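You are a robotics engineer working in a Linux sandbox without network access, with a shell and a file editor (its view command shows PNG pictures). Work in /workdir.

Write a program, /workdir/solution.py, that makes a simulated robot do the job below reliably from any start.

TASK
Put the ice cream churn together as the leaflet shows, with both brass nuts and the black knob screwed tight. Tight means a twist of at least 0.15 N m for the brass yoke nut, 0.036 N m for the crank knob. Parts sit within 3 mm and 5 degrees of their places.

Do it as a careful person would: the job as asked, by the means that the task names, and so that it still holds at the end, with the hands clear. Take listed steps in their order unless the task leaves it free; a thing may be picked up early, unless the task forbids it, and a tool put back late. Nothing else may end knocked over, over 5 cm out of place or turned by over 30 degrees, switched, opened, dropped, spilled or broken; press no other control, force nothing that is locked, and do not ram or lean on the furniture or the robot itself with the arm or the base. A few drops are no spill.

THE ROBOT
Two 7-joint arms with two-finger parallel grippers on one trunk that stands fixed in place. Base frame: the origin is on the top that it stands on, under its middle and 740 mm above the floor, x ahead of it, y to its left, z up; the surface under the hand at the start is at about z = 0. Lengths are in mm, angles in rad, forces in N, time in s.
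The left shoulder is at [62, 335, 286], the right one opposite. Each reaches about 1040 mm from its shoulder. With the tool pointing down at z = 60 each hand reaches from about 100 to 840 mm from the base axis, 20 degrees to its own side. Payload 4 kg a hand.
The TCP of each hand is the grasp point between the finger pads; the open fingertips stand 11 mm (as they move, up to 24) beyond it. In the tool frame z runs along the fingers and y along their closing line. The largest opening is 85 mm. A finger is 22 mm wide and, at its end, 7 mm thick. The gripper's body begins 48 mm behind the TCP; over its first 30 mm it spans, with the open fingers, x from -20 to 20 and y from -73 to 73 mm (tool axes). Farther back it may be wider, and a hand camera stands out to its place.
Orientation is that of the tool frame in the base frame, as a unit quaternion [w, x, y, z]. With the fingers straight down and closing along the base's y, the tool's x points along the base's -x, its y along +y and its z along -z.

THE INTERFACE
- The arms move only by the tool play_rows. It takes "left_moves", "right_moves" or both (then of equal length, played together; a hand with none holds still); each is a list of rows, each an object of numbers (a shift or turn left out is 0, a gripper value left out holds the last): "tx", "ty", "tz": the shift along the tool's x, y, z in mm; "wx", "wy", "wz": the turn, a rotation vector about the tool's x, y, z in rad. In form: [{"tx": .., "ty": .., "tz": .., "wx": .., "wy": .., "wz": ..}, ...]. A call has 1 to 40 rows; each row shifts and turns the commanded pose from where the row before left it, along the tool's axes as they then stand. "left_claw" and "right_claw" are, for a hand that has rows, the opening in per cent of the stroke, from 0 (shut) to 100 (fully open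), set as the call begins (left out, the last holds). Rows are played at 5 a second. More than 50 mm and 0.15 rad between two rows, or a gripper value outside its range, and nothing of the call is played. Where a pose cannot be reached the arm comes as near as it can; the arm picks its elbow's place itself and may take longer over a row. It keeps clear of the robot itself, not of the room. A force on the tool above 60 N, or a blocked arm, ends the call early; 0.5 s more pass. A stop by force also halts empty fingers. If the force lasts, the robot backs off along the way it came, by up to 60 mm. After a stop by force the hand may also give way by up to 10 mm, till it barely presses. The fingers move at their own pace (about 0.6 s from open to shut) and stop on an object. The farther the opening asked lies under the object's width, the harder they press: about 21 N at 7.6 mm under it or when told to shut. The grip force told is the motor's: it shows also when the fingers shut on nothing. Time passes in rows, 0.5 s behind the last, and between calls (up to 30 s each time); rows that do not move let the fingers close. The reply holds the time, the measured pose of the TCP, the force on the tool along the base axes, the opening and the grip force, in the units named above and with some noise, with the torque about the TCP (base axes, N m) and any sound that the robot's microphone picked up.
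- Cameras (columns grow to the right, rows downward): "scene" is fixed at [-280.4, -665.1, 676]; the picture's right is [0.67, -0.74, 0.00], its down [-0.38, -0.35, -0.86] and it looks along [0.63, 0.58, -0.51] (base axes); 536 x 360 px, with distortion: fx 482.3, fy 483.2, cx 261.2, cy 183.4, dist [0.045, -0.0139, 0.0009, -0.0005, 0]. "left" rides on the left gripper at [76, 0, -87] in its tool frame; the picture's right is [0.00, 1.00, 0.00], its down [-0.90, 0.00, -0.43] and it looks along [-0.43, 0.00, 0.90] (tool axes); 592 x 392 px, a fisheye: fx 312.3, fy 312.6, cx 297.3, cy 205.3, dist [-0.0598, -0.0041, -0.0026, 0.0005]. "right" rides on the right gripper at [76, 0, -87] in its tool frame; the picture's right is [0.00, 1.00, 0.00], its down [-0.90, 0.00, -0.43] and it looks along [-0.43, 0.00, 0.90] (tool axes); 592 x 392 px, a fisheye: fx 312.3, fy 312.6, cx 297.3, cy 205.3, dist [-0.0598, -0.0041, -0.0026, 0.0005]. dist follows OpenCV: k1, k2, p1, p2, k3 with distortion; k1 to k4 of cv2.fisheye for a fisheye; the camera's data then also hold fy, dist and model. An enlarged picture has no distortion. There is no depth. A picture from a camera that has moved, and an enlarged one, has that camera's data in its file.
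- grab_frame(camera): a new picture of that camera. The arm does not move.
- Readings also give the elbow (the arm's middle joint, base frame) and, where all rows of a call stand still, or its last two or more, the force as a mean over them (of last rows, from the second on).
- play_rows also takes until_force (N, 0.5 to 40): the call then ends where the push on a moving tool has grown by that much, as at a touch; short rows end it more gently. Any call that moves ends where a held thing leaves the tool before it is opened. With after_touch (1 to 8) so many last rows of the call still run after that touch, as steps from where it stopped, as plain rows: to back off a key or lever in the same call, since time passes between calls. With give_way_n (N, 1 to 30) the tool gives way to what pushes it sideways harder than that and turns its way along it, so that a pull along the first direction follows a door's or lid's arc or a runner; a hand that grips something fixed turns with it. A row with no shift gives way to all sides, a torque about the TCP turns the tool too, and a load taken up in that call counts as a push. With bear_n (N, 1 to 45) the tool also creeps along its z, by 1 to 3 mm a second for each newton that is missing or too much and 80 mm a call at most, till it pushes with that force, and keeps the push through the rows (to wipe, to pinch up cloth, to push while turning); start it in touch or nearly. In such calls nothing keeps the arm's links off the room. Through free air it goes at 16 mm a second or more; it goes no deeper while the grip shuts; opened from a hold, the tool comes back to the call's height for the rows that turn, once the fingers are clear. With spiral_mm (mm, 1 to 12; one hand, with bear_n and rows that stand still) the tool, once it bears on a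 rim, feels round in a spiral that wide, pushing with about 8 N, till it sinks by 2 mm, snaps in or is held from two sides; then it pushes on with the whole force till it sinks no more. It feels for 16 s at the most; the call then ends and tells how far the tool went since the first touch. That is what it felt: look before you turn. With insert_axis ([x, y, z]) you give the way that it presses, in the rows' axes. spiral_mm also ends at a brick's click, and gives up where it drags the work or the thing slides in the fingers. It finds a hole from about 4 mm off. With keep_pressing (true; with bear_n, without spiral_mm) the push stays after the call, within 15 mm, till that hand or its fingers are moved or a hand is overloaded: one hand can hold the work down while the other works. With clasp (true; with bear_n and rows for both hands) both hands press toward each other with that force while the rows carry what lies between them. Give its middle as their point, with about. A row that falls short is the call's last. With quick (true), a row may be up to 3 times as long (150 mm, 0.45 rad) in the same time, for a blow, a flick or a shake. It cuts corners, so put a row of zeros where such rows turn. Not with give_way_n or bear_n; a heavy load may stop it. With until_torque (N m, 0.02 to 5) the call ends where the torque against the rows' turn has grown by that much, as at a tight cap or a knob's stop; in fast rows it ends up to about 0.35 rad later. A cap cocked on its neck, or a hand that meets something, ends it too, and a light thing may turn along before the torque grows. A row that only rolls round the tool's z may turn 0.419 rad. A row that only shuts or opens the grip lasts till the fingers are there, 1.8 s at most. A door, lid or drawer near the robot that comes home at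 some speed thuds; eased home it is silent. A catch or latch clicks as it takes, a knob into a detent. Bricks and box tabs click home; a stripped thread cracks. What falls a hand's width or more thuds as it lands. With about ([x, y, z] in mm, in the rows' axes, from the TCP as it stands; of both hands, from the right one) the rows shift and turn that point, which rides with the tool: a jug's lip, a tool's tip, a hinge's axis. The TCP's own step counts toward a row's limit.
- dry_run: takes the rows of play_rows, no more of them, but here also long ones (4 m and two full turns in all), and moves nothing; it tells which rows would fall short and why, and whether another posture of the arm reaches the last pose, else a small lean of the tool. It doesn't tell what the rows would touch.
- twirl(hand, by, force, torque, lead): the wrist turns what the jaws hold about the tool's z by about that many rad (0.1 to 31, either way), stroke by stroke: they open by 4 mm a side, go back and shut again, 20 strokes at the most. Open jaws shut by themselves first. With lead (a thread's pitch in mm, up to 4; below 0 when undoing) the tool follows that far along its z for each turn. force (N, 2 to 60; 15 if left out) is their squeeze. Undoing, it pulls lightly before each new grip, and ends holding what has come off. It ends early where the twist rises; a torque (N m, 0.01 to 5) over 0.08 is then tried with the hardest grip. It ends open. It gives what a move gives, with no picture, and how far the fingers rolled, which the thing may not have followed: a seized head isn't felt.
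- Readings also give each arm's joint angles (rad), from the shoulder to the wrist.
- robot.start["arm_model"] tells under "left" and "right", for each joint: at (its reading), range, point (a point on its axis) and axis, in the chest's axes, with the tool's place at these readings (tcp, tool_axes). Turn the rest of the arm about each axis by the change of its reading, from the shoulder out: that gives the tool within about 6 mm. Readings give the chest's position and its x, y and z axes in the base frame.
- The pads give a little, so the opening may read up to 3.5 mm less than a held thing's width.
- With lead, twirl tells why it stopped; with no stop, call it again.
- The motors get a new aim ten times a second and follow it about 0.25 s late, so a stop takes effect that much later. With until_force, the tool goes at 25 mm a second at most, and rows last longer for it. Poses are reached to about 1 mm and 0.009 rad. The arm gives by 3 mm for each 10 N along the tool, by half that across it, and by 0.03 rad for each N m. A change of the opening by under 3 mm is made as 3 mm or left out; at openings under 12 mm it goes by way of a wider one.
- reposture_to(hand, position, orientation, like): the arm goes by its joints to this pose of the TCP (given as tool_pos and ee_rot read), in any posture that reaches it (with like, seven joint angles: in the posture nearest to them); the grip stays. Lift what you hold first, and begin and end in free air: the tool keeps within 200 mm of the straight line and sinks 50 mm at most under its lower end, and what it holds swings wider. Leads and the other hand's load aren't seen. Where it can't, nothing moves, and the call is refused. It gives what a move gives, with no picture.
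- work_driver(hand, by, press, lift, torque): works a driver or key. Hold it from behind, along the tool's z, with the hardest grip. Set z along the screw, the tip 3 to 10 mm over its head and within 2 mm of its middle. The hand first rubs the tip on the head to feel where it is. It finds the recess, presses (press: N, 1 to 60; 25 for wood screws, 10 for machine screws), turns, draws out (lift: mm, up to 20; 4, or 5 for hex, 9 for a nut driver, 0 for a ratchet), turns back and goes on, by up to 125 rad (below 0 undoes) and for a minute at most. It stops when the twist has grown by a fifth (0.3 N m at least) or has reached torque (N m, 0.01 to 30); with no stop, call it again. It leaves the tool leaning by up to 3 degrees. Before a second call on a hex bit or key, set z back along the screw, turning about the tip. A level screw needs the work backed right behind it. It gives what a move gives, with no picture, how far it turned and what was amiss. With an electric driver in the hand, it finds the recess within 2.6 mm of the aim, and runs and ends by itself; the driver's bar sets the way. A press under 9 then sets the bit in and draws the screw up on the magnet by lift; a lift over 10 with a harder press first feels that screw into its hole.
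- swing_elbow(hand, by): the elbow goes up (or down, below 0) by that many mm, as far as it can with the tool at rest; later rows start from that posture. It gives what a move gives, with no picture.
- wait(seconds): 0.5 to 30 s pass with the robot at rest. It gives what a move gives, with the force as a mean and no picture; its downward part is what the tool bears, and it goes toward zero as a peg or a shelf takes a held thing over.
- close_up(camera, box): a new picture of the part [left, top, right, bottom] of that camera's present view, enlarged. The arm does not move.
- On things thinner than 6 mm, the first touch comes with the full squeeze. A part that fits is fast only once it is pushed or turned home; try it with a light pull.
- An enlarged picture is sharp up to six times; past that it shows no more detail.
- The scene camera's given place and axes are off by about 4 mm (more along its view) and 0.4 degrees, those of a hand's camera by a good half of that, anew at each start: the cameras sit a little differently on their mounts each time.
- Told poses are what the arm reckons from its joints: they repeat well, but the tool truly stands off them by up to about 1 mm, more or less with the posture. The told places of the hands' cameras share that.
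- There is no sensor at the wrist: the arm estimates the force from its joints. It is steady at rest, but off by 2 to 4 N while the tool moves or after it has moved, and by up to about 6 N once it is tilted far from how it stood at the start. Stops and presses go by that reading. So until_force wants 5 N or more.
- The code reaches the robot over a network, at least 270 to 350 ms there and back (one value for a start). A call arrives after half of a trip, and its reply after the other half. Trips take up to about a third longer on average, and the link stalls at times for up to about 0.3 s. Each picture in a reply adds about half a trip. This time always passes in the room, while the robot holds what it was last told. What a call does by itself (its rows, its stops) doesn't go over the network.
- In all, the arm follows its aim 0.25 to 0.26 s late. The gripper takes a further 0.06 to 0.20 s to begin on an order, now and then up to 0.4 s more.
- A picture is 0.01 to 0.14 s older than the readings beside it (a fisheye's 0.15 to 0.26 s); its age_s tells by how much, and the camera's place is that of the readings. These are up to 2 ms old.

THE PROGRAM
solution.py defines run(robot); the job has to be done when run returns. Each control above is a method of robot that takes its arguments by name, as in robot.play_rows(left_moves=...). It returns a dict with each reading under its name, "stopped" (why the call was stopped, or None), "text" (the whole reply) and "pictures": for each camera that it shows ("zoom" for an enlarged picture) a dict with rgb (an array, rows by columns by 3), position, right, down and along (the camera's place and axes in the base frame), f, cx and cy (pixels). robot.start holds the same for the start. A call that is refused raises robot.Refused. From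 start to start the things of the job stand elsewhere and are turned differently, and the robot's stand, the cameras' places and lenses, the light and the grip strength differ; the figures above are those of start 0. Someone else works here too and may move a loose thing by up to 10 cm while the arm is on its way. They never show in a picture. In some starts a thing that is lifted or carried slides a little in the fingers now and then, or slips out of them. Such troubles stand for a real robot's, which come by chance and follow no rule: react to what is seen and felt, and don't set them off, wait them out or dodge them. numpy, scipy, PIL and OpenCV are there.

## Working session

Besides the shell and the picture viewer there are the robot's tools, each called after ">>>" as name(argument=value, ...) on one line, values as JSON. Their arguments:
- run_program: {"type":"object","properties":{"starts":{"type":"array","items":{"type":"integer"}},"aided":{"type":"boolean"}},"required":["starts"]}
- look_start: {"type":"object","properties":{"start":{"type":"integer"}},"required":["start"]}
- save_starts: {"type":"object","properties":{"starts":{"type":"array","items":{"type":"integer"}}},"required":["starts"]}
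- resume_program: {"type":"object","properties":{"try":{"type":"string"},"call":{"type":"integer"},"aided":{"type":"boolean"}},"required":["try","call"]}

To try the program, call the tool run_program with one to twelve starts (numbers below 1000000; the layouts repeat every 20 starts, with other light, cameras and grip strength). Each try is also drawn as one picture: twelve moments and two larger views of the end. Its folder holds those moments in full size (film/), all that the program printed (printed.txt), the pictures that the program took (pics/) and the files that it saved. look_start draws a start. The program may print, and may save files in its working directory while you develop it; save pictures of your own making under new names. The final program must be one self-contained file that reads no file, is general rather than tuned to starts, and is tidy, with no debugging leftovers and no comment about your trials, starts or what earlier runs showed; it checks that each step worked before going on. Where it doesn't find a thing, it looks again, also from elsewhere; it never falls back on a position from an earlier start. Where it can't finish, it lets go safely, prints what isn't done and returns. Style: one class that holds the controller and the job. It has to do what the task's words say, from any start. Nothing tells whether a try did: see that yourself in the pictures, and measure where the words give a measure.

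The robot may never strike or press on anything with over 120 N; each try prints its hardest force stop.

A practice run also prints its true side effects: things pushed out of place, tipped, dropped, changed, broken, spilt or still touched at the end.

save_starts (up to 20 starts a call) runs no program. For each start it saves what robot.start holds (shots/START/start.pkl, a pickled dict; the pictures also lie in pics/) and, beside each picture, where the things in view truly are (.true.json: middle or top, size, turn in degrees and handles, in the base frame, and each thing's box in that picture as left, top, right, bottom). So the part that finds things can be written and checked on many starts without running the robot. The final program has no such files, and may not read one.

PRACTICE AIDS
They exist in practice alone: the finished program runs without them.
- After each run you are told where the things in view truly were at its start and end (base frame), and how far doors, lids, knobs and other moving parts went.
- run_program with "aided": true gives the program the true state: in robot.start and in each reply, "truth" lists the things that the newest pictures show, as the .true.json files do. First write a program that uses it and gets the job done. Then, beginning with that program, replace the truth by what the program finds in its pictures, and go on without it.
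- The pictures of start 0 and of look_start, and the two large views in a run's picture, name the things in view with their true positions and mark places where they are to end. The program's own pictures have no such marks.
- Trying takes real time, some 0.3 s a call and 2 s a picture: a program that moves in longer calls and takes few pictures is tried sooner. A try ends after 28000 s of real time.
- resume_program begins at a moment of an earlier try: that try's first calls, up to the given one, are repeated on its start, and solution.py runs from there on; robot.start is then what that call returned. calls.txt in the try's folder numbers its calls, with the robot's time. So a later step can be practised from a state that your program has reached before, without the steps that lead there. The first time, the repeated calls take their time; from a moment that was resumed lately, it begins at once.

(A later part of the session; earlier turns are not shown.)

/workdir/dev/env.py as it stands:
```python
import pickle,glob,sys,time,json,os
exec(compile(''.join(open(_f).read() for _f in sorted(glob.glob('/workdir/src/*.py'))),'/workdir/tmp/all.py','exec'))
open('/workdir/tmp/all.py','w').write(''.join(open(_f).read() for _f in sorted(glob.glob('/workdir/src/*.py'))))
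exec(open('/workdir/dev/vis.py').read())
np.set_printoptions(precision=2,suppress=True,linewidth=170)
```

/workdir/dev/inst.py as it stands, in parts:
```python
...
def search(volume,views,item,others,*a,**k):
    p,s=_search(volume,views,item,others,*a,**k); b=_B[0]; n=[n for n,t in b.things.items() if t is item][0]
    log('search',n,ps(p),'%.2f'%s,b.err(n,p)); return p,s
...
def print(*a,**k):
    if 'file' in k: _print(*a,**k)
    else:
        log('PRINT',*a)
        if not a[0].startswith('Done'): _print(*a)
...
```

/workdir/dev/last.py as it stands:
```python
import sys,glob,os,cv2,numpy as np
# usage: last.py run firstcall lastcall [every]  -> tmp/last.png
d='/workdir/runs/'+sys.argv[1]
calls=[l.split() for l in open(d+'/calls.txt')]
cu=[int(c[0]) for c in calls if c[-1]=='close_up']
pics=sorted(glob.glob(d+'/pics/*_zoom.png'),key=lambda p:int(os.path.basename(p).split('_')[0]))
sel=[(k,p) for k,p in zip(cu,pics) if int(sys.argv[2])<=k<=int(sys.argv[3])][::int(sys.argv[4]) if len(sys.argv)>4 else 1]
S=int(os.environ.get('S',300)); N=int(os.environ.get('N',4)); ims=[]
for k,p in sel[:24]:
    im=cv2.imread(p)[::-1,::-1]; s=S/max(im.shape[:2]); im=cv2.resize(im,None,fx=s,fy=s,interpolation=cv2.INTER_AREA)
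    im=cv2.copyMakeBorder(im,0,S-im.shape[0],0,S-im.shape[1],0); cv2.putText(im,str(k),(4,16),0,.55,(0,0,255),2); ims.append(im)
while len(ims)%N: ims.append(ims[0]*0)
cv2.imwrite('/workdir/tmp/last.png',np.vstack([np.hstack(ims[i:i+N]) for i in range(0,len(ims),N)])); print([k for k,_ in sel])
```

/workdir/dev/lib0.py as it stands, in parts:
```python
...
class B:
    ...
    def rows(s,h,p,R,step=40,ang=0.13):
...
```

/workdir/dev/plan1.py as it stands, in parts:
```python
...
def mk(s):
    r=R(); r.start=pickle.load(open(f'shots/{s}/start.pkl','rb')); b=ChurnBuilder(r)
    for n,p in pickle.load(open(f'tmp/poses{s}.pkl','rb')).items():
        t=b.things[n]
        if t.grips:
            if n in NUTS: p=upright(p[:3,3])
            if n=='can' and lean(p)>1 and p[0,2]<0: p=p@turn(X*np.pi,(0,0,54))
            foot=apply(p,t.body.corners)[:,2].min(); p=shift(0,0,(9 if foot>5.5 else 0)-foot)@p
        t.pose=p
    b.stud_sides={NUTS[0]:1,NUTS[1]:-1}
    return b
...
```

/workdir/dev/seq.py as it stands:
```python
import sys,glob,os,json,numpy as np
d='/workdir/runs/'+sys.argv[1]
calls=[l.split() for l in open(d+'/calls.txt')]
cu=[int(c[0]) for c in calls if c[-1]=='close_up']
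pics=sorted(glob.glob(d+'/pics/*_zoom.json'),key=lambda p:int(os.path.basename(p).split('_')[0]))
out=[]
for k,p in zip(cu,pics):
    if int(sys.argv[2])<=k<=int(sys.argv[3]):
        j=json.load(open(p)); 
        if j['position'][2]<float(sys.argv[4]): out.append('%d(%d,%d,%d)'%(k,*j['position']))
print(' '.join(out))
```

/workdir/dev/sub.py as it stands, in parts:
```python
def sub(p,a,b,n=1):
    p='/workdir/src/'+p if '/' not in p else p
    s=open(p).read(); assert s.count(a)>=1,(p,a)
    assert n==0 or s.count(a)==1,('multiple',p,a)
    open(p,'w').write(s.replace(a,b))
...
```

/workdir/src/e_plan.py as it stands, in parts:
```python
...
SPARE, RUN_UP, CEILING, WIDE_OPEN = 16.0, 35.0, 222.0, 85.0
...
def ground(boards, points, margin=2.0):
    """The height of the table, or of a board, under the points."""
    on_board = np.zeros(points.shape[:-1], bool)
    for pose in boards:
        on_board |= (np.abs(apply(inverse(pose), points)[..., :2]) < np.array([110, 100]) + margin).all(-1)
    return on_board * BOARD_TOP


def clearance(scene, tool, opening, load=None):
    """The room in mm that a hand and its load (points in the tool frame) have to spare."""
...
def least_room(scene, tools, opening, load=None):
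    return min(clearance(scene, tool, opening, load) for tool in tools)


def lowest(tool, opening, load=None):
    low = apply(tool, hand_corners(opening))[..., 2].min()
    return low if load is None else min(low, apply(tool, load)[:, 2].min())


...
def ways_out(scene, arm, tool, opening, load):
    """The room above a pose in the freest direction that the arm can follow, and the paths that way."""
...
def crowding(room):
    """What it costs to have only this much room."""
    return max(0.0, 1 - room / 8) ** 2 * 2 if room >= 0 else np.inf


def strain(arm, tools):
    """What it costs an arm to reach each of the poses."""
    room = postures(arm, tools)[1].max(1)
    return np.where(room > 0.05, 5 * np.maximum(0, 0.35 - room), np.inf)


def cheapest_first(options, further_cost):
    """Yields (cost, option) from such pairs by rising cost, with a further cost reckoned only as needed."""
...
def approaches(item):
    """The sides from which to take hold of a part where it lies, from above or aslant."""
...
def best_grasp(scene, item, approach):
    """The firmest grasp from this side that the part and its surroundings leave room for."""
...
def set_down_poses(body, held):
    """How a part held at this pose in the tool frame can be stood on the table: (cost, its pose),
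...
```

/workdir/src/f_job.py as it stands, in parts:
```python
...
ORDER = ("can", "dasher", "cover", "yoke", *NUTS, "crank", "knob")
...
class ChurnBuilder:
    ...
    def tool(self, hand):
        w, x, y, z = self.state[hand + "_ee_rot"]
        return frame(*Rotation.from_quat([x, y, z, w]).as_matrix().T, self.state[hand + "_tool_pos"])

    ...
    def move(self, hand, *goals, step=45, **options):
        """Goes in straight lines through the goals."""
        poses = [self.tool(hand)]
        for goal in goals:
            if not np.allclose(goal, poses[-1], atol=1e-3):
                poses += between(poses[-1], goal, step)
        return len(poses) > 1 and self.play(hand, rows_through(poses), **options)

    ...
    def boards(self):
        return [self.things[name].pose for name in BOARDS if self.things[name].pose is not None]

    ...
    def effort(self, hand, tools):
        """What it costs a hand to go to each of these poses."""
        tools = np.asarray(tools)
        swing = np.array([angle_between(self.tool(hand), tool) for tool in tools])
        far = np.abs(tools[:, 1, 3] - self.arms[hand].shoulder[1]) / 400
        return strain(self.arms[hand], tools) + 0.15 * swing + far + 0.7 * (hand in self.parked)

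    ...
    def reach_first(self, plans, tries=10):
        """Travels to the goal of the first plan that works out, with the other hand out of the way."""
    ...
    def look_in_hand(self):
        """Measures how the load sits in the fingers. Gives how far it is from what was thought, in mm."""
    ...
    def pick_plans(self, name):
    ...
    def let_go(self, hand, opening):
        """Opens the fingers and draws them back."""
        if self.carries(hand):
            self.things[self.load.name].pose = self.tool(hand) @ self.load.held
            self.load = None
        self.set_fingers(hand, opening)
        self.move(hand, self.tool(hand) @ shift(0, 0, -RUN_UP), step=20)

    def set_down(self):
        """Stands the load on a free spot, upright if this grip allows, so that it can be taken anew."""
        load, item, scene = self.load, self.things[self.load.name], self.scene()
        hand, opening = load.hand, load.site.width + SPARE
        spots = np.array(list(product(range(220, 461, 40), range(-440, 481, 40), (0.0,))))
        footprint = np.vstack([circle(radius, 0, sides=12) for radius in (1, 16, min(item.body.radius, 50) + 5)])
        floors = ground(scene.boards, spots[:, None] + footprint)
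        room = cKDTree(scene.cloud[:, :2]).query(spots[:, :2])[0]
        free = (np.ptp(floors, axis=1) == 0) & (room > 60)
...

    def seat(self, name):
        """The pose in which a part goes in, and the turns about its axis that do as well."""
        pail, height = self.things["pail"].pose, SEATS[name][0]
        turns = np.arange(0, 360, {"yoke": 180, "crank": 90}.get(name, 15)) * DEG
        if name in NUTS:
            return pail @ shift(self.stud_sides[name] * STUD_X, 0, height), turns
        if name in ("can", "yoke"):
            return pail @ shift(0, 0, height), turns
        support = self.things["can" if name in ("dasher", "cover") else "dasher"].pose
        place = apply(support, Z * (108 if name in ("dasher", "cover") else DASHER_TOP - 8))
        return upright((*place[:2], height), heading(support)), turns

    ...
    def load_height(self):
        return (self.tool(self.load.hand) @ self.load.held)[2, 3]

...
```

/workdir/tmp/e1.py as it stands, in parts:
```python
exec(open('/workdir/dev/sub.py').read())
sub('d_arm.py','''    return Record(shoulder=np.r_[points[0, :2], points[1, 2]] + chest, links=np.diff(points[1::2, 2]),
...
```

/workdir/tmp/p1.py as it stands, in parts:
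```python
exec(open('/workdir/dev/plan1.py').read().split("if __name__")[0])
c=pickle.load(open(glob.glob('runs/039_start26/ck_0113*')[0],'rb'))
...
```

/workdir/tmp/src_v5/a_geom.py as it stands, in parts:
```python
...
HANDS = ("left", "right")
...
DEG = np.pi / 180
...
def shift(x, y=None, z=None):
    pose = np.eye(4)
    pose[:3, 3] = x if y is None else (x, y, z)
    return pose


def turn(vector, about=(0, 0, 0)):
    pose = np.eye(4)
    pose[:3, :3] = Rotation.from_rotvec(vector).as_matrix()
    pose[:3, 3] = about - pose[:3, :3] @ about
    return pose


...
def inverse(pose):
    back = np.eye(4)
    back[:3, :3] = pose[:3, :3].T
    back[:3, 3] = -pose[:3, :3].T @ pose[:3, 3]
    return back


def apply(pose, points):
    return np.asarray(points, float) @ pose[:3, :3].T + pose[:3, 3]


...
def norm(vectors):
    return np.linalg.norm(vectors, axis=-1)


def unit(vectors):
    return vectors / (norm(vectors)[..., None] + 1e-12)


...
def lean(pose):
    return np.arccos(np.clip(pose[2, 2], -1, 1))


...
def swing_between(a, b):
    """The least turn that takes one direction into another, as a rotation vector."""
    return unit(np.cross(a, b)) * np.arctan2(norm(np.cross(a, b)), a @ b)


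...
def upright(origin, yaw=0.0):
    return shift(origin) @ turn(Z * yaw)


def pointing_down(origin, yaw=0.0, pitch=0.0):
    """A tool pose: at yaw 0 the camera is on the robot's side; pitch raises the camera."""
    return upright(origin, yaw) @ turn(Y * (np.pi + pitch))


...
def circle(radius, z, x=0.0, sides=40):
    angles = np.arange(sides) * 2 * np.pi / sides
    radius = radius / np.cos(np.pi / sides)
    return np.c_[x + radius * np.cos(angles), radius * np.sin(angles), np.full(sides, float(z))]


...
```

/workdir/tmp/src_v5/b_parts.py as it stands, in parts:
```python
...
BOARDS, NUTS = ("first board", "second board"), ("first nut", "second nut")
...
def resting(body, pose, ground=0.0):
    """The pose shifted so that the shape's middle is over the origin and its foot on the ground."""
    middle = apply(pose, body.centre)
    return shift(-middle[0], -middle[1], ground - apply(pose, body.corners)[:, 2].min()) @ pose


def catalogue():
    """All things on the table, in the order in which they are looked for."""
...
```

```bash
cd /workdir; cat > dev/stable.py <<'EOF'
exec(open('/workdir/dev/env.py').read())
def com(name,body):
    lo,hi=body.corners.min(0),body.corners.max(0); rng=np.random.default_rng(0)
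    P=lo+(hi-lo)*rng.random((200000,3)); w=np.zeros(len(P))
    for k,s in enumerate(body.solids):
        ins=(P@s.planes[:,:3].T+s.planes[:,3]).max(1)<0
        w[ins]=0.7 if (name=='crank' and k==2) else 7.8
    return w@P/w.sum()
def settle(corners,c,down):
    # steepest descent of the COM height over the sphere of down directions
    H=corners[ConvexHull(corners).vertices]-c
    for step in [0.02]*400+[0.003]*200+[0.0005]*100:
        h=H@down; v=H[h.argmax()]; g=v-down*(v@down)
        down=unit(down-step*unit(g))
    return down
def stable(name,body,n=300):
    c=com(name,body); rng=np.random.default_rng(1); out=[]
    for k in range(n):
        d=settle(body.corners,c,unit(rng.normal(size=3))); out.append(d)
    return c,np.array(out)
if __name__=='__main__':
    cat=catalogue(); res={}
    for n in ('yoke','can','dasher','cover','crank','knob','first nut'):
        c,D=stable(n,cat[n].body); res[n]=D
        tilt=np.arccos(-D[:,2])/DEG; roll=np.arctan2(-D[:,1],D[:,0])/DEG
        per=cat[n].period/DEG
        keys={}
        for t,r in zip(tilt,roll):
            k=(int(round(t/3)*3), 0 if per==0 or t<2 or t>178 else int(round((r%per)/15)*15)%int(per)); keys[k]=keys.get(k,0)+1
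        print(n,c,sorted(((v,k) for k,v in keys.items()),reverse=True))
    pickle.dump(res,open('tmp/stable.pkl','wb'))
EOF
time python3 dev/stable.py
```

```text
yoke [-0.13  0.09 20.03] [(121, (60, 90)), (101, (180, 0)), (65, (0, 0)), (2, (36, 90)), (2, (30, 90)), (2, (21, 90)), (2, (9, 90)), (1, (54, 90)), (1, (42, 90)), (1, (33, 90)), (1, (27, 90)), (1, (6, 90))]
can [ 0.01 -0.06 54.12] [(260, (90, 0)), (27, (0, 0)), (13, (180, 0))]
dasher [-0.01 -0.02 58.98] [(265, (90, 45)), (28, (90, 0)), (6, (0, 0)), (1, (90, 15))]
cover [-0.01 -0.07  8.08] [(161, (0, 0)), (90, (138, 0)), (32, (180, 0)), (17, (90, 0))]
crank [19.95  0.02  6.52] [(105, (0, 0)), (54, (84, 90)), (45, (84, 270)), (31, (81, 270)), (23, (81, 90)), (6, (153, 180)), (5, (90, 0)), (4, (153, 165)), (4, (150, 210)), (4, (150, 150)), (4, (147, 225)), (3, (153, 195)), (1, (147, 135)), (1, (129, 105)), (1, (90, 90)), (1, (87, 270)), (1, (87, 90)), (1, (72, 270)), (1, (54, 270)), (1, (42, 90)), (1, (33, 90)), (1, (21, 270)), (1, (21, 90)), (1, (12, 270))]
knob [-0.   -0.01 16.36] [(218, (75, 0)), (51, (180, 0)), (31, (0, 0))]
first nut [-0.01 -0.03  9.85] [(84, (90, 0)), (82, (180, 0)), (82, (45, 0)), (44, (0, 0)), (8, (42, 0))]
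real	0m27.494s
user	0m27.101s
sys	0m1.759s
```

```bash
cd /workdir; cat dev/sub.py; cat > tmp/ed.py <<'EOF'
exec(open('/workdir/dev/sub.py').read())
s=open('src/f_job.py').read()
a=s.index('    def set_down(self):'); b=s.index('    def seat(self, name):')
new='''    def lowering(self, tool):
        """The plan to lower the load till the tool is at this pose, and to leave it there."""
        then = [tool, tool @ shift(0, 0, -RUN_UP)]
        return Record(hand=self.load.hand, goal=shift(0, 0, 25) @ tool, then=then, opening=None)

    def set_down_plans(self):
        load, body, scene = self.load, self.things[self.load.name].body, self.scene()
        spots = np.array(list(product(range(220, 461, 40), range(-440, 481, 40), (0.0,))))
        footprint = np.vstack([circle(radius, 0, sides=12) for radius in (1, 16, min(body.radius, 50) + 5)])
        floors = ground(scene.boards, spots[:, None] + footprint)
        room = cKDTree(scene.cloud[:, :2]).query(spots[:, :2])[0]
        free = (np.ptp(floors, axis=1) == 0) & (room > 60)
        options = []
        for cost, pose in set_down_poses(body, load.held):
            for spot, floor, gap in zip(spots[free], floors[free, 0], room[free]):
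                spot = spot + Z * floor
                again = min(strain(arm, [pointing_down(spot + 40 * Z, np.pi)])[0] for arm in self.arms.values())
                tools = [upright(spot, yaw * DEG) @ pose @ inverse(load.held) for yaw in range(0, 360, 30)]
                handy = max(0, 130 - gap) / 40 + again + norm(spot[:2] - load.origin[:2, 3]) / 400
                efforts = self.effort(load.hand, tools)
                options += [(cost + handy + effort, self.lowering(tool)) for tool, effort in zip(tools, efforts)]
        cargo, opening = self.cargo(load.name, load.held), load.site.width + SPARE
        return cheapest_first(options, lambda plan: crowding(min(
            clearance(scene, plan.goal, opening, cargo), least_room(scene, plan.then, opening)) - 10))

    def set_down(self):
        """Stands the load on a free spot, upright if this grip allows, so that it can be taken anew."""
        load, item = self.load, self.things[self.load.name]
        hand, opening = load.hand, load.site.width + SPARE
        back = self.lowering(load.origin @ inverse(load.held))
        plan = self.reach_first(self.set_down_plans(), 24) or self.reach_first([(0, back)])
        if plan is None:
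            if abs(self.load_height() - load.origin[2, 3]) < 4:
                item.dead_ends.append(self.tool(hand))
                self.let_go(hand, opening)
            raise RuntimeError(f"there is no place to put the {load.name} down")
        wanted = plan.then[0] @ load.held
        self.look_in_hand()
        tool = wanted @ inverse(load.held)
        self.move(hand, shift(0, 0, 15) @ tool)
        self.move(hand, shift(0, 0, -6) @ tool, until_force=5)
        self.let_go(hand, opening)
        item.pose = wanted

'''
open('src/f_job.py','w').write(s[:a]+new+s[b:])
EOF
python3 tmp/ed.py
cat > dev/chain.py <<'EOF'
# offline: drop a part in random stable poses near its origin, and follow the planner's pick / set-down chain
exec(open('/workdir/dev/stable.py').read().split("if __name__")[0])
exec(open('/workdir/dev/plan1.py').read().split("if __name__")[0].split("\n",1)[1])
ST=pickle.load(open('tmp/stable.pkl','rb')); COM={}
def put(b,hand,tool):
    x,y,z,w=Rotation.from_matrix(tool[:3,:3]).as_quat(); b.state=dict(b.state); b.state[hand+'_ee_rot']=[w,x,y,z]; b.state[hand+'_tool_pos']=tool[:3,3]
def parked(b):
    for h,s in zip(HANDS,(1,-1)): put(b,h,pointing_down((480,540*s,400),-150*s*DEG))
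def rest_at(b,name,down,yaw,xy):
    body=b.things[name].body
    R_=turn(Z*yaw)@turn(swing_between(down,-Z)) if down[2]<.9999 else turn(Z*yaw)@turn(X*np.pi)
    p=shift(*xy,0)@resting(body,R_)
    g=ground(b.boards(),apply(p,body.corners),0)
    return shift(0,0,g.max())@p,np.ptp(g)==0
def settled(b,name,pose):
    body=b.things[name].body
    if name not in COM: COM[name]=com(name,body)
    d0=-pose[2,:3]; d=settle(body.corners,COM[name],unit(d0+1e-4))
    if d@d0>0.9997: return pose
    p=turn(swing_between(pose[:3,:3]@d,-Z),apply(pose,body.centre))@pose
    return shift(0,0,apply(pose,body.corners)[:,2].min()-apply(p,body.corners)[:,2].min())@p
def state(s,name):
    b=mk(s)
    for n in ORDER[:ORDER.index(name)]:
        b.things[n].pose=b.seat(n)[0]; b.mounted.add(n)
        if n in NUTS: b.things[n].pose[2,3]=129.5
    return b
def chain(b,name,limit=5):
    item=b.things[name]; out=[]
    for k in range(limit):
        parked(b); b.load=None
        c,p=next(b.pick_plans(name),(np.inf,None))
        out.append(f"[{item.pose[0,3]:.0f},{item.pose[1,3]:.0f} t{lean(item.pose)/DEG:.0f}]")
        if p is None: return None,out+['NO PICK']
        out.append(f"{c:.1f}{p.hand[0]} w{p.grasp.site.width:.0f} p{p.side.pitch/DEG:.0f} el{np.arcsin(-p.goal[2,2])/DEG:.0f}")
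        if p.direct: return k,out
        b.load=Record(hand=p.hand,name=name,site=p.grasp.site,held=inverse(p.grasp.tool),origin=item.pose); item.pose=None; put(b,p.hand,p.then[0])
        c,q=next(b.set_down_plans(),(np.inf,None))
        if q is None: return None,out+['NO SETDOWN']
        item.pose=settled(b,name,q.then[0]@b.load.held)
    return None,out+['LOOP']
def cases(name,count,seed=0,spread=70):
    rng=np.random.default_rng(seed); D=ST['first nut' if name in NUTS else name]
    ok=[s for s in range(20) if os.path.exists(f'tmp/poses{s}.pkl')]
    while count:
        s=int(rng.choice(ok)); b=state(s,name); item=b.things[name]; o=apply(item.pose,item.body.centre)
        for _ in range(30):
            p,flat=rest_at(b,name,D[rng.integers(len(D))],rng.uniform(0,2*np.pi),o[:2]+rng.normal(size=2)*spread)
            sc=b.scene(name)
            if flat and sc.tree.query(apply(p,item.body.cloud))[0].min()>4 and 130<p[0,3]<600: break
        else: continue
        item.pose=p; count-=1
        yield s,b
if __name__=='__main__':
    name=sys.argv[1].replace('_',' '); tally={}
    for k,(s,b) in enumerate(cases(name,int(sys.argv[2]),int(sys.argv[3]) if len(sys.argv)>3 else 0)):
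        t0=time.time(); p0=b.things[name].pose; n,out=chain(b,name); tally[n]=tally.get(n,0)+1
        if n is None or n>int(os.environ.get('SHOW',1)): print(k,s,n,' '.join(out),'%.0fs'%(time.time()-t0),flush=True)
    print(name,tally)
EOF
ls tmp/poses*; (timeout 550 python3 dev/chain.py crank 24 > tmp/c1.txt 2>&1 &  timeout 550 python3 dev/chain.py knob 16 > tmp/c2.txt 2>&1; wait); cat tmp/c1.txt tmp/c2.txt
```

```text
def sub(p,a,b,n=1):
    p='/workdir/src/'+p if '/' not in p else p
    s=open(p).read(); assert s.count(a)>=1,(p,a)
    assert n==0 or s.count(a)==1,('multiple',p,a)
    open(p,'w').write(s.replace(a,b))
def between_(p,a,b,new):
    "replace from start of a up to start of b"
    p='/workdir/src/'+p if '/' not in p else p
    s=open(p).read(); assert s.count(a)==1,(s.count(a),a); i=s.index(a); j=s.index(b,i+1) if b else len(s)
    open(p,'w').write(s[:i]+new+s[j:])
tmp/poses0.pkl
tmp/poses1.pkl
tmp/poses11.pkl
tmp/poses12.pkl
tmp/poses13.pkl
tmp/poses16.pkl
tmp/poses17.pkl
tmp/poses3.pkl
tmp/poses6.pkl
tmp/poses7.pkl
/workdir/dev/chain.py:35: RuntimeWarning: invalid value encountered in arcsin
  out.append(f"{c:.1f}{p.hand[0]} w{p.grasp.site.width:.0f} p{p.side.pitch/DEG:.0f} el{np.arcsin(-p.goal[2,2])/DEG:.0f}")
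0 16 2 [398,-155 t153] 15.0r w20 p-135 el72 [434,-343 t85] 11.9r w20 p60 el65 [433,-320 t0] 2.9r w24 p0 elnan 4s
1 0 None [435,-158 t85] NO PICK 0s
4 7 2 [434,-16 t154] 18.8r w20 p-135 el59 [426,-355 t85] 11.2r w20 p60 el65 [444,-374 t0] 3.1r w24 p0 el90 3s
5 17 2 [453,-97 t151] 15.0r w20 p-120 el59 [462,-354 t85] 11.5r w20 p60 el65 [436,-374 t0] 3.5r w24 p0 el90 3s
12 13 2 [274,-145 t154] 16.0r w20 p150 el76 [447,-342 t85] 11.4r w20 p60 el65 [487,-320 t0] 2.8r w24 p0 el90 3s
13 1 None [405,-239 t85] 15.1r w20 p-105 el70 [391,-379 t85] 14.7r w20 p-90 el85 [391,-379 t85] 14.7r w20 p-90 el85 [391,-379 t85] 14.7r w20 p-90 el85 [391,-379 t85] 14.7r w20 p-90 el85 LOOP 3s
16 11 2 [450,-242 t148] 14.9r w20 p-150 el88 [440,-388 t85] 11.4r w20 p60 el65 [436,-374 t0] 3.2r w24 p0 el90 3s
17 13 None [279,-179 t85] NO PICK 0s
crank {2: 5, None: 3, 0: 5, 1: 11}
2 12 2 [200,-184 t76] 15.3r w26 p-120 el46 [233,-195 t76] 14.6l w26 p60 el68 [260,-200 t0] 2.0l w26 p0 el90 2s
/workdir/dev/chain.py:35: RuntimeWarning: invalid value encountered in arcsin
  out.append(f"{c:.1f}{p.hand[0]} w{p.grasp.site.width:.0f} p{p.side.pitch/DEG:.0f} el{np.arcsin(-p.goal[2,2])/DEG:.0f}")
4 13 3 [225,-240 t76] 15.1r w26 p-120 el46 [274,-321 t76] 14.7r w26 p-105 el61 [434,-321 t76] 11.5l w26 p-45 el59 [260,280 t0] 2.5r w26 p0 elnan 3s
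6 16 3 [157,-234 t76] 15.5r w26 p-120 el46 [274,-321 t76] 14.7r w26 p-105 el61 [434,-321 t76] 11.5l w26 p-45 el59 [260,320 t0] 2.7r w26 p0 elnan 3s
9 13 2 [143,-47 t76] 18.4l w26 p-90 el70 [220,-174 t76] 10.5r w26 p-45 el59 [260,-320 t0] 2.4l w26 p0 elnan 2s
knob {0: 3, 1: 9, 2: 2, 3: 2}
```

```bash
cd /workdir; cat > tmp/p3.py <<'EOF'
exec(open('/workdir/dev/chain.py').read().split("if __name__=='__main__':\n    name")[0])
import matplotlib
EOF
python3 tmp/p3.py 2>&1 | tail -1
cat > dev/why.py <<'EOF'
exec(open('/workdir/dev/chain.py').read().split("if __name__=='__main__':\n    name")[0])
def draw(b,name,tools=(),size=420,half=260):
    c=apply(b.things[name].pose,b.things[name].body.centre); im=np.full((size,size,3),255,np.uint8)
    def px(P): return np.c_[size/2-(P[:,1]-c[1])*size/2/half,size/2-(P[:,0]-c[0])*size/2/half].astype(int)
    for bp in b.boards(): cv2.polylines(im,[px(apply(bp,[(110,100,0),(110,-100,0),(-110,-100,0),(-110,100,0)]))],True,(0,160,220))
    C=b.scene(name).cloud; C=C[C[:,2].argsort()]
    for (u,v),z in zip(px(C),C[:,2]): cv2.circle(im,(int(u),int(v)),1,(int(max(0,200-z)),)*3,-1)
    for u,v in px(apply(b.things[name].pose,b.things[name].body.cloud)): cv2.circle(im,(int(u),int(v)),1,(0,0,255),-1)
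    return im
def explain(b,name):
    item=b.things[name]; scene=b.scene(name); rows=[]
    for side in approaches(item):
        g=best_grasp(scene,item,side)
        if g.cost==np.inf: continue
        tool=item.pose@g.tool; held=inverse(g.tool)
        sd=[round(c,1) for c,p in set_down_poses(item.body,held) if lowest(p@g.tool,g.site.width)>2]
        rows.append(f"w{g.site.width:.0f} p{side.pitch/DEG:.0f} side{side.cost:.1f} g{g.cost:.1f} eff{[round(float(b.effort(h,[side.tool])[0]),1) for h in HANDS]} out{[bool(ways_out(scene,b.arms[h],tool,g.site.width,b.cargo(name,held))[1]) for h in HANDS]} sd{sd}".replace('np.float64',''))
    print('\n'.join(rows[:14]))
if __name__=='__main__':
    name=sys.argv[1].replace('_',' '); ks=[int(k) for k in sys.argv[2].split(',')]; ims=[]
    for k,(s,b) in enumerate(cases(name,max(ks)+1,int(sys.argv[3]) if len(sys.argv)>3 else 0)):
        if k in ks:
            n,out=chain(b,name); print(k,s,n,' '.join(out)); parked(b); b.load=None
            if b.things[name].pose is not None: print(b.things[name].pose[:3]); ims.append(draw(b,name)); explain(b,name)
    cv2.imwrite('tmp/why.png',np.hstack(ims))
EOF
sed -i 's/np.arcsin(-p.goal\[2,2\])/np.arcsin(min(1,-p.goal[2,2]))/' dev/chain.py
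python3 dev/why.py crank 1,13,17
```

```text
ModuleNotFoundError: No module named 'matplotlib'
1 0 None [435,-158 t85] NO PICK
[[  -0.81   -0.1     0.57  435.44]
 [   0.58   -0.02    0.82 -157.97]
 [  -0.07    0.99    0.08   11.67]]

13 1 None [405,-239 t85] 15.1r w20 p-105 el70 [391,-379 t85] 14.7r w20 p-90 el85 [391,-379 t85] 14.7r w20 p-90 el85 [391,-379 t85] 14.7r w20 p-90 el85 [391,-379 t85] 14.7r w20 p-90 el85 LOOP
[[   1.     -0.06    0.07  391.29]
 [  -0.06    0.08    0.99 -379.13]
 [  -0.07   -0.99    0.08   11.68]]
w20 p-105 side0.0 g0.6 eff[inf, 0.3] out[False, True] sd[(5.0)]
w20 p-90 side0.0 g0.4 eff[inf, 0.2] out[False, True] sd[(5.0)]
w20 p-75 side0.0 g0.4 eff[inf, 0.2] out[True, True] sd[]
w20 p-60 side0.1 g0.9 eff[2.0, 0.2] out[True, True] sd[]
w20 p75 side0.0 g0.4 eff[inf, 0.4] out[True, True] sd[]
w20 p90 side0.0 g0.4 eff[inf, 0.4] out[False, True] sd[(5.0)]
w20 p105 side0.0 g0.6 eff[inf, 0.4] out[False, True] sd[(5.0)]
17 13 None [279,-179 t85] NO PICK
[[  -1.     -0.07    0.    279.25]
 [   0.01   -0.08    1.   -178.54]
 [  -0.07    0.99    0.08   20.67]]
w20 p-75 side0.0 g4.7 eff[1.5, 1.6] out[True, True] sd[]
w20 p-60 side0.1 g4.9 eff[1.5, 0.6] out[True, True] sd[]
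```

View /workdir/tmp/why.png

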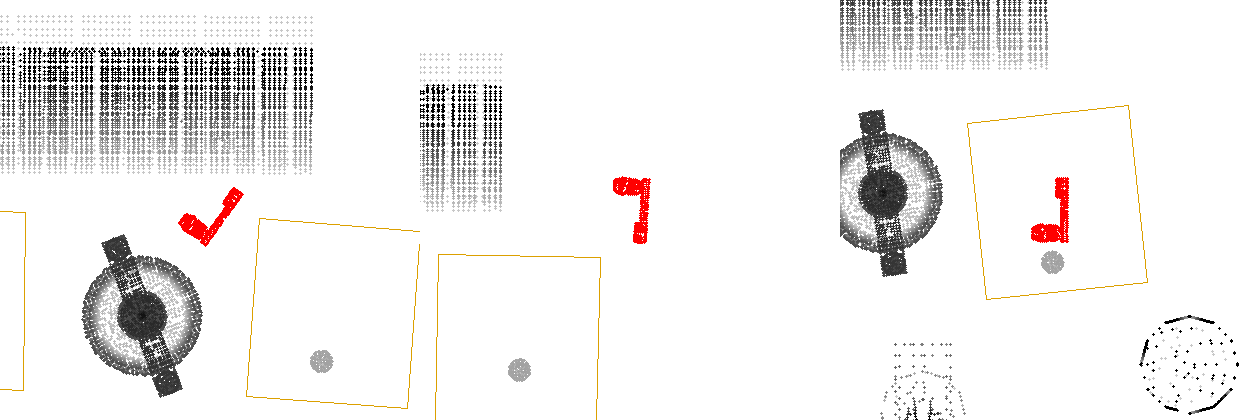

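```bash
cd /workdir; python3 dev/seq.py 041_start102 0 3000 260; python3 - <<'EOF'
import glob,os,cv2,json,numpy as np
d='/workdir/runs/041_start102'
calls=[l.split() for l in open(d+'/calls.txt')]
cu=[int(c[0]) for c in calls if c[-1]=='close_up']
pics=sorted(glob.glob(d+'/pics/*_zoom.png'),key=lambda p:int(os.path.basename(p).split('_')[0]))
m=dict(zip(cu,pics)); low=[k for k in cu if k>900 and json.load(open(m[k][:-4]+'.json'))['position'][2]<260 and not 1130<k<1380]
ims=[]
for k in low[:16]:
    im=cv2.resize(cv2.imread(m[k])[::-1,::-1],(280,280)); cv2.putText(im,str(k),(4,16),0,.55,(0,0,255),2); ims.append(im)
while len(ims)%5: ims.append(ims[0]*0)
cv2.imwrite('tmp/last.png',np.vstack([np.hstack(ims[i:i+5]) for i in range(0,len(ims),5)]))
EOF
grep -h -A12 "slipped out" runs/0[2-4]*/log.txt | grep "slipped out\|TRUTH" | grep -v PRINT | cut -c1-150 | head -70
```

```text
144(356,344,235) 281(317,452,147) 349(379,-201,166) 417(219,-176,156) 515(178,-171,157) 693(264,241,134) 704(232,59,255) 707(281,134,254) 710(257,95,254) 928(362,-109,156) 1022(297,-119,107) 1124(472,355,138) 1134(359,292,129) 1164(375,288,127) 1174(357,300,129) 1204(235,288,178) 1214(212,285,167) 1244(234,288,178) 1254(213,284,167) 1284(235,288,178) 1294(211,287,167) 1324(233,288,178) 1334(211,286,167) 1364(233,289,178) 1374(212,285,168) 1404(233,288,178) 1414(211,286,167) 1444(234,289,178) 1545(230,265,178) 1555(211,285,167) 1585(235,289,178) 1595(212,285,167) 1625(233,288,177) 1635(211,285,168) 1668(330,298,158) 1678(492,-303,137) 1713(354,-313,155) 1723(342,-356,140)
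[244 430s r280]  !! insert the cover slipped out of the fingers
[738 1524s r964]  !! insert the crank slipped out of the fingers
[278 460s r1182]  !! insert the cover slipped out of the fingers
[254 460s r480]  !! set_down the dasher slipped out of the fingers
[393 659s r503]  !! insert the yoke slipped out of the fingers
[697 1245s r846]  !! insert the second nut slipped out of the fingers
[270 446s r354]  !! insert the dasher slipped out of the fingers
[287 489s r356]  !! insert the cover slipped out of the fingers
[819 1615s r1048]  !! set_down the crank slipped out of the fingers
[213 358s r320]  !! insert the dasher slipped out of the fingers
[149 258s r290]  !! insert the can slipped out of the fingers
[285 486s r353]  !! insert the cover slipped out of the fingers
```

View /workdir/tmp/last.png

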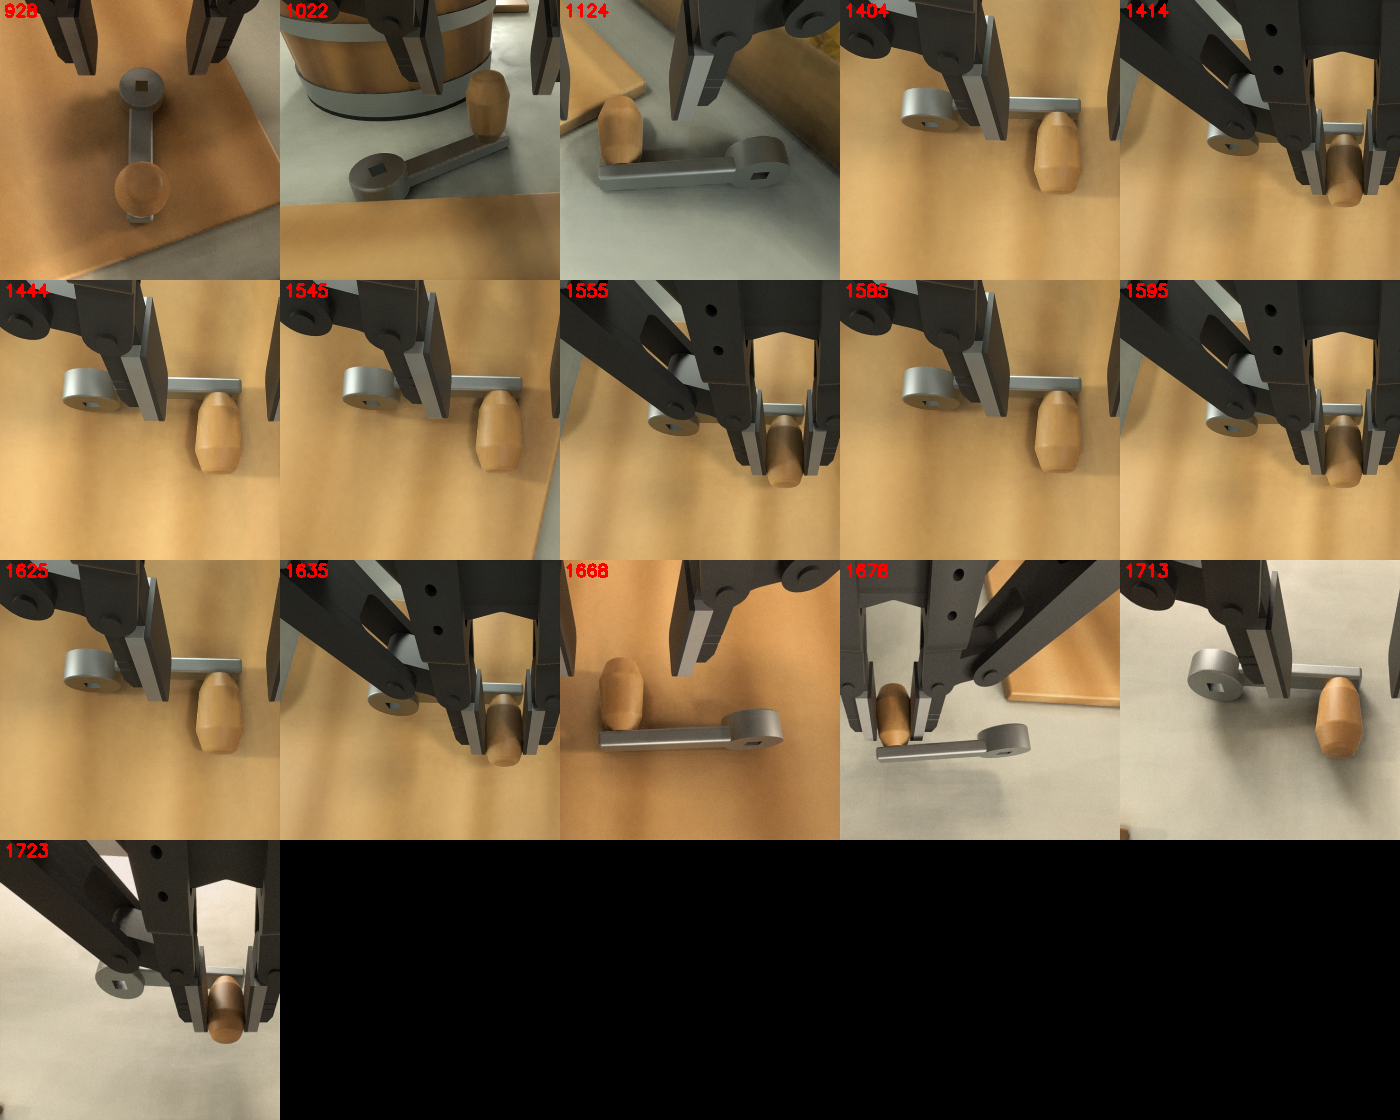

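```bash
cd /workdir; sed -n 1022,1040p runs/041_start102/calls.txt | tr '\n' ';'; echo; sed -n 928,942p runs/041_start102/calls.txt | tr '\n' ';'; echo; sed -n 1444,1458p runs/041_start102/calls.txt | tr '\n' ';'; echo; python3 - <<'EOF'
import glob,re
for f in sorted(glob.glob('/workdir/runs/0[2-4]*/log.txt')):
    L=open(f).read().split('\n')
    for i,l in enumerate(L):
        if '!!' in l and 'slipped out' in l:
            name=re.search(r'the (.*) slipped',l)[1]
            pk=[x for x in L[:i] if 'pick ->' in x][-1:]; me=[x for x in L[:i] if 'measure -> '+name in x][-1:]
            nx=[x for x in L[i:] if 'measure -> '+name in x][:1]
            g=lambda x:re.search(r'\(.*?\)',x[0])[0] if x else None
            print(f.split('/')[3],name,'pick',pk and pk[0].split(']')[0].split(' r')[0],'slip',l.split(']')[0].split(' r')[0],g(me),'->',g(nx))
EOF
```

```text
1022 1956.4 s close_up;1023 1957.7 s play_rows;1024 1959.5 s play_rows;1025 1960.9 s play_rows;1026 1961.5 s dry_run;1027 1964.1 s play_rows;1028 1968.7 s play_rows;1029 1969.8 s play_rows;1030 1974.6 s play_rows;1031 1975.9 s wait;1032 1976.3 s dry_run;1033 1977.8 s play_rows;1034 1980.4 s play_rows;1035 1981.5 s play_rows;1036 1984.7 s reposture_to;1037 1985.0 s dry_run;1038 1987.3 s play_rows;1039 1988.3 s play_rows;1040 1989.7 s wait;
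928 1810.8 s close_up;929 1812.0 s play_rows;930 1813.9 s play_rows;931 1815.3 s play_rows;932 1815.7 s dry_run;933 1818.3 s play_rows;934 1819.7 s play_rows;935 1821.0 s wait;936 1821.4 s dry_run;937 1824.8 s play_rows;938 1825.8 s play_rows;939 1827.2 s wait;940 1827.5 s close_up;941 1828.0 s dry_run;942 1831.0 s play_rows;
1444 2692.2 s close_up;1445 2693.4 s play_rows;1446 2695.3 s play_rows;1447 2696.5 s play_rows;1448 2697.1 s dry_run;1449 2699.7 s play_rows;1450 2700.7 s play_rows;1451 2701.7 s play_rows;1452 2705.9 s play_rows;1453 2707.3 s wait;1454 2707.7 s dry_run;1455 2709.3 s play_rows;1456 2715.3 s play_rows;1457 2716.3 s play_rows;1458 2716.7 s dry_run;
025_start5 cover pick [241 427s slip [244 430s (300.9,319.9,9.0 l0.1 h-1) -> (301.0,307.5,9.0 l0.0 h-1)
025_start5 crank pick [735 1520s slip [738 1524s (457.7,-184.1,9.2 l0.9 h88) -> (458.2,-183.2,9.0 l0.0 h89)
026_start7 cover pick [269 450s slip [278 460s (235.1,357.4,5.2 l12.6 h-176) -> (130.9,258.8,0.0 l0.0 h1)
027_start13 dasher pick [246 455s slip [254 460s (371.5,322.1,33.7 l89.9 h147) -> (372.8,337.6,27.8 l89.8 h-60)
028_start11 yoke pick [390 656s slip [393 659s (424.7,-237.2,5.5 l3.1 h162) -> (427.5,-227.0,5.5 l3.1 h159)
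028_start11 second nut pick [694 1241s slip [697 1245s (345.8,257.4,9.0 l0.0 h-0) -> (346.6,267.8,11.5 l19.3 h-2)
030_start11 dasher pick [267 442s slip [270 446s (458.7,229.0,9.0 l0.0 h62) -> (458.6,227.6,9.0 l0.0 h63)
030_start9 cover pick [284 484s slip [287 489s (192.0,328.7,9.0 l0.0 h-0) -> (183.3,318.1,9.0 l0.0 h0)
035_start16 crank pick [813 1598s slip [819 1615s (437.7,-58.6,12.3 l84.4 h170) -> (509.7,-337.9,13.1 l84.7 h-171)
035_start9 dasher pick [210 354s slip [213 358s (153.2,233.0,9.0 l0.0 h23) -> (153.0,234.1,9.0 l0.0 h21)
039_start9 can pick [144 249s slip [149 258s (370.2,380.4,9.0 l0.0 h-1) -> (279.1,62.3,14.1 l0.1 h-1)
040_start9 cover pick [282 483s slip [285 486s (191.8,328.7,9.0 l0.0 h-1) -> (191.4,331.1,9.0 l0.0 h-0)
```

```bash
cd /workdir; cat runs/041_start107/printed.txt | tail -8; python3 dev/seq.py 041_start107 850 1400 260; tail -1 runs/041_start107/calls.txt; S=300 N=6 python3 dev/last.py 041_start107 905 1100
```

```text
Done: tighten the second nut.
Done: tighten the first nut.
Setback: the crank slipped out of the fingers.
Setback: no hand can get at the crank.
Setback: no hand can get at the crank.
Setback: no hand can get at the crank.
Setback: no hand can get at the crank.
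Not done: mount the crank; tighten the knob; set the crank across the yoke.

1027 1912.6 s play_rows
[912, 913, 918, 919, 924, 925, 930, 931, 936, 937, 942, 943, 949, 950, 956, 957, 962, 963, 969, 970, 976, 977, 982, 983, 989, 990, 996, 997, 1002, 1003, 1011, 1012, 1017, 1018, 1023, 1024]
```

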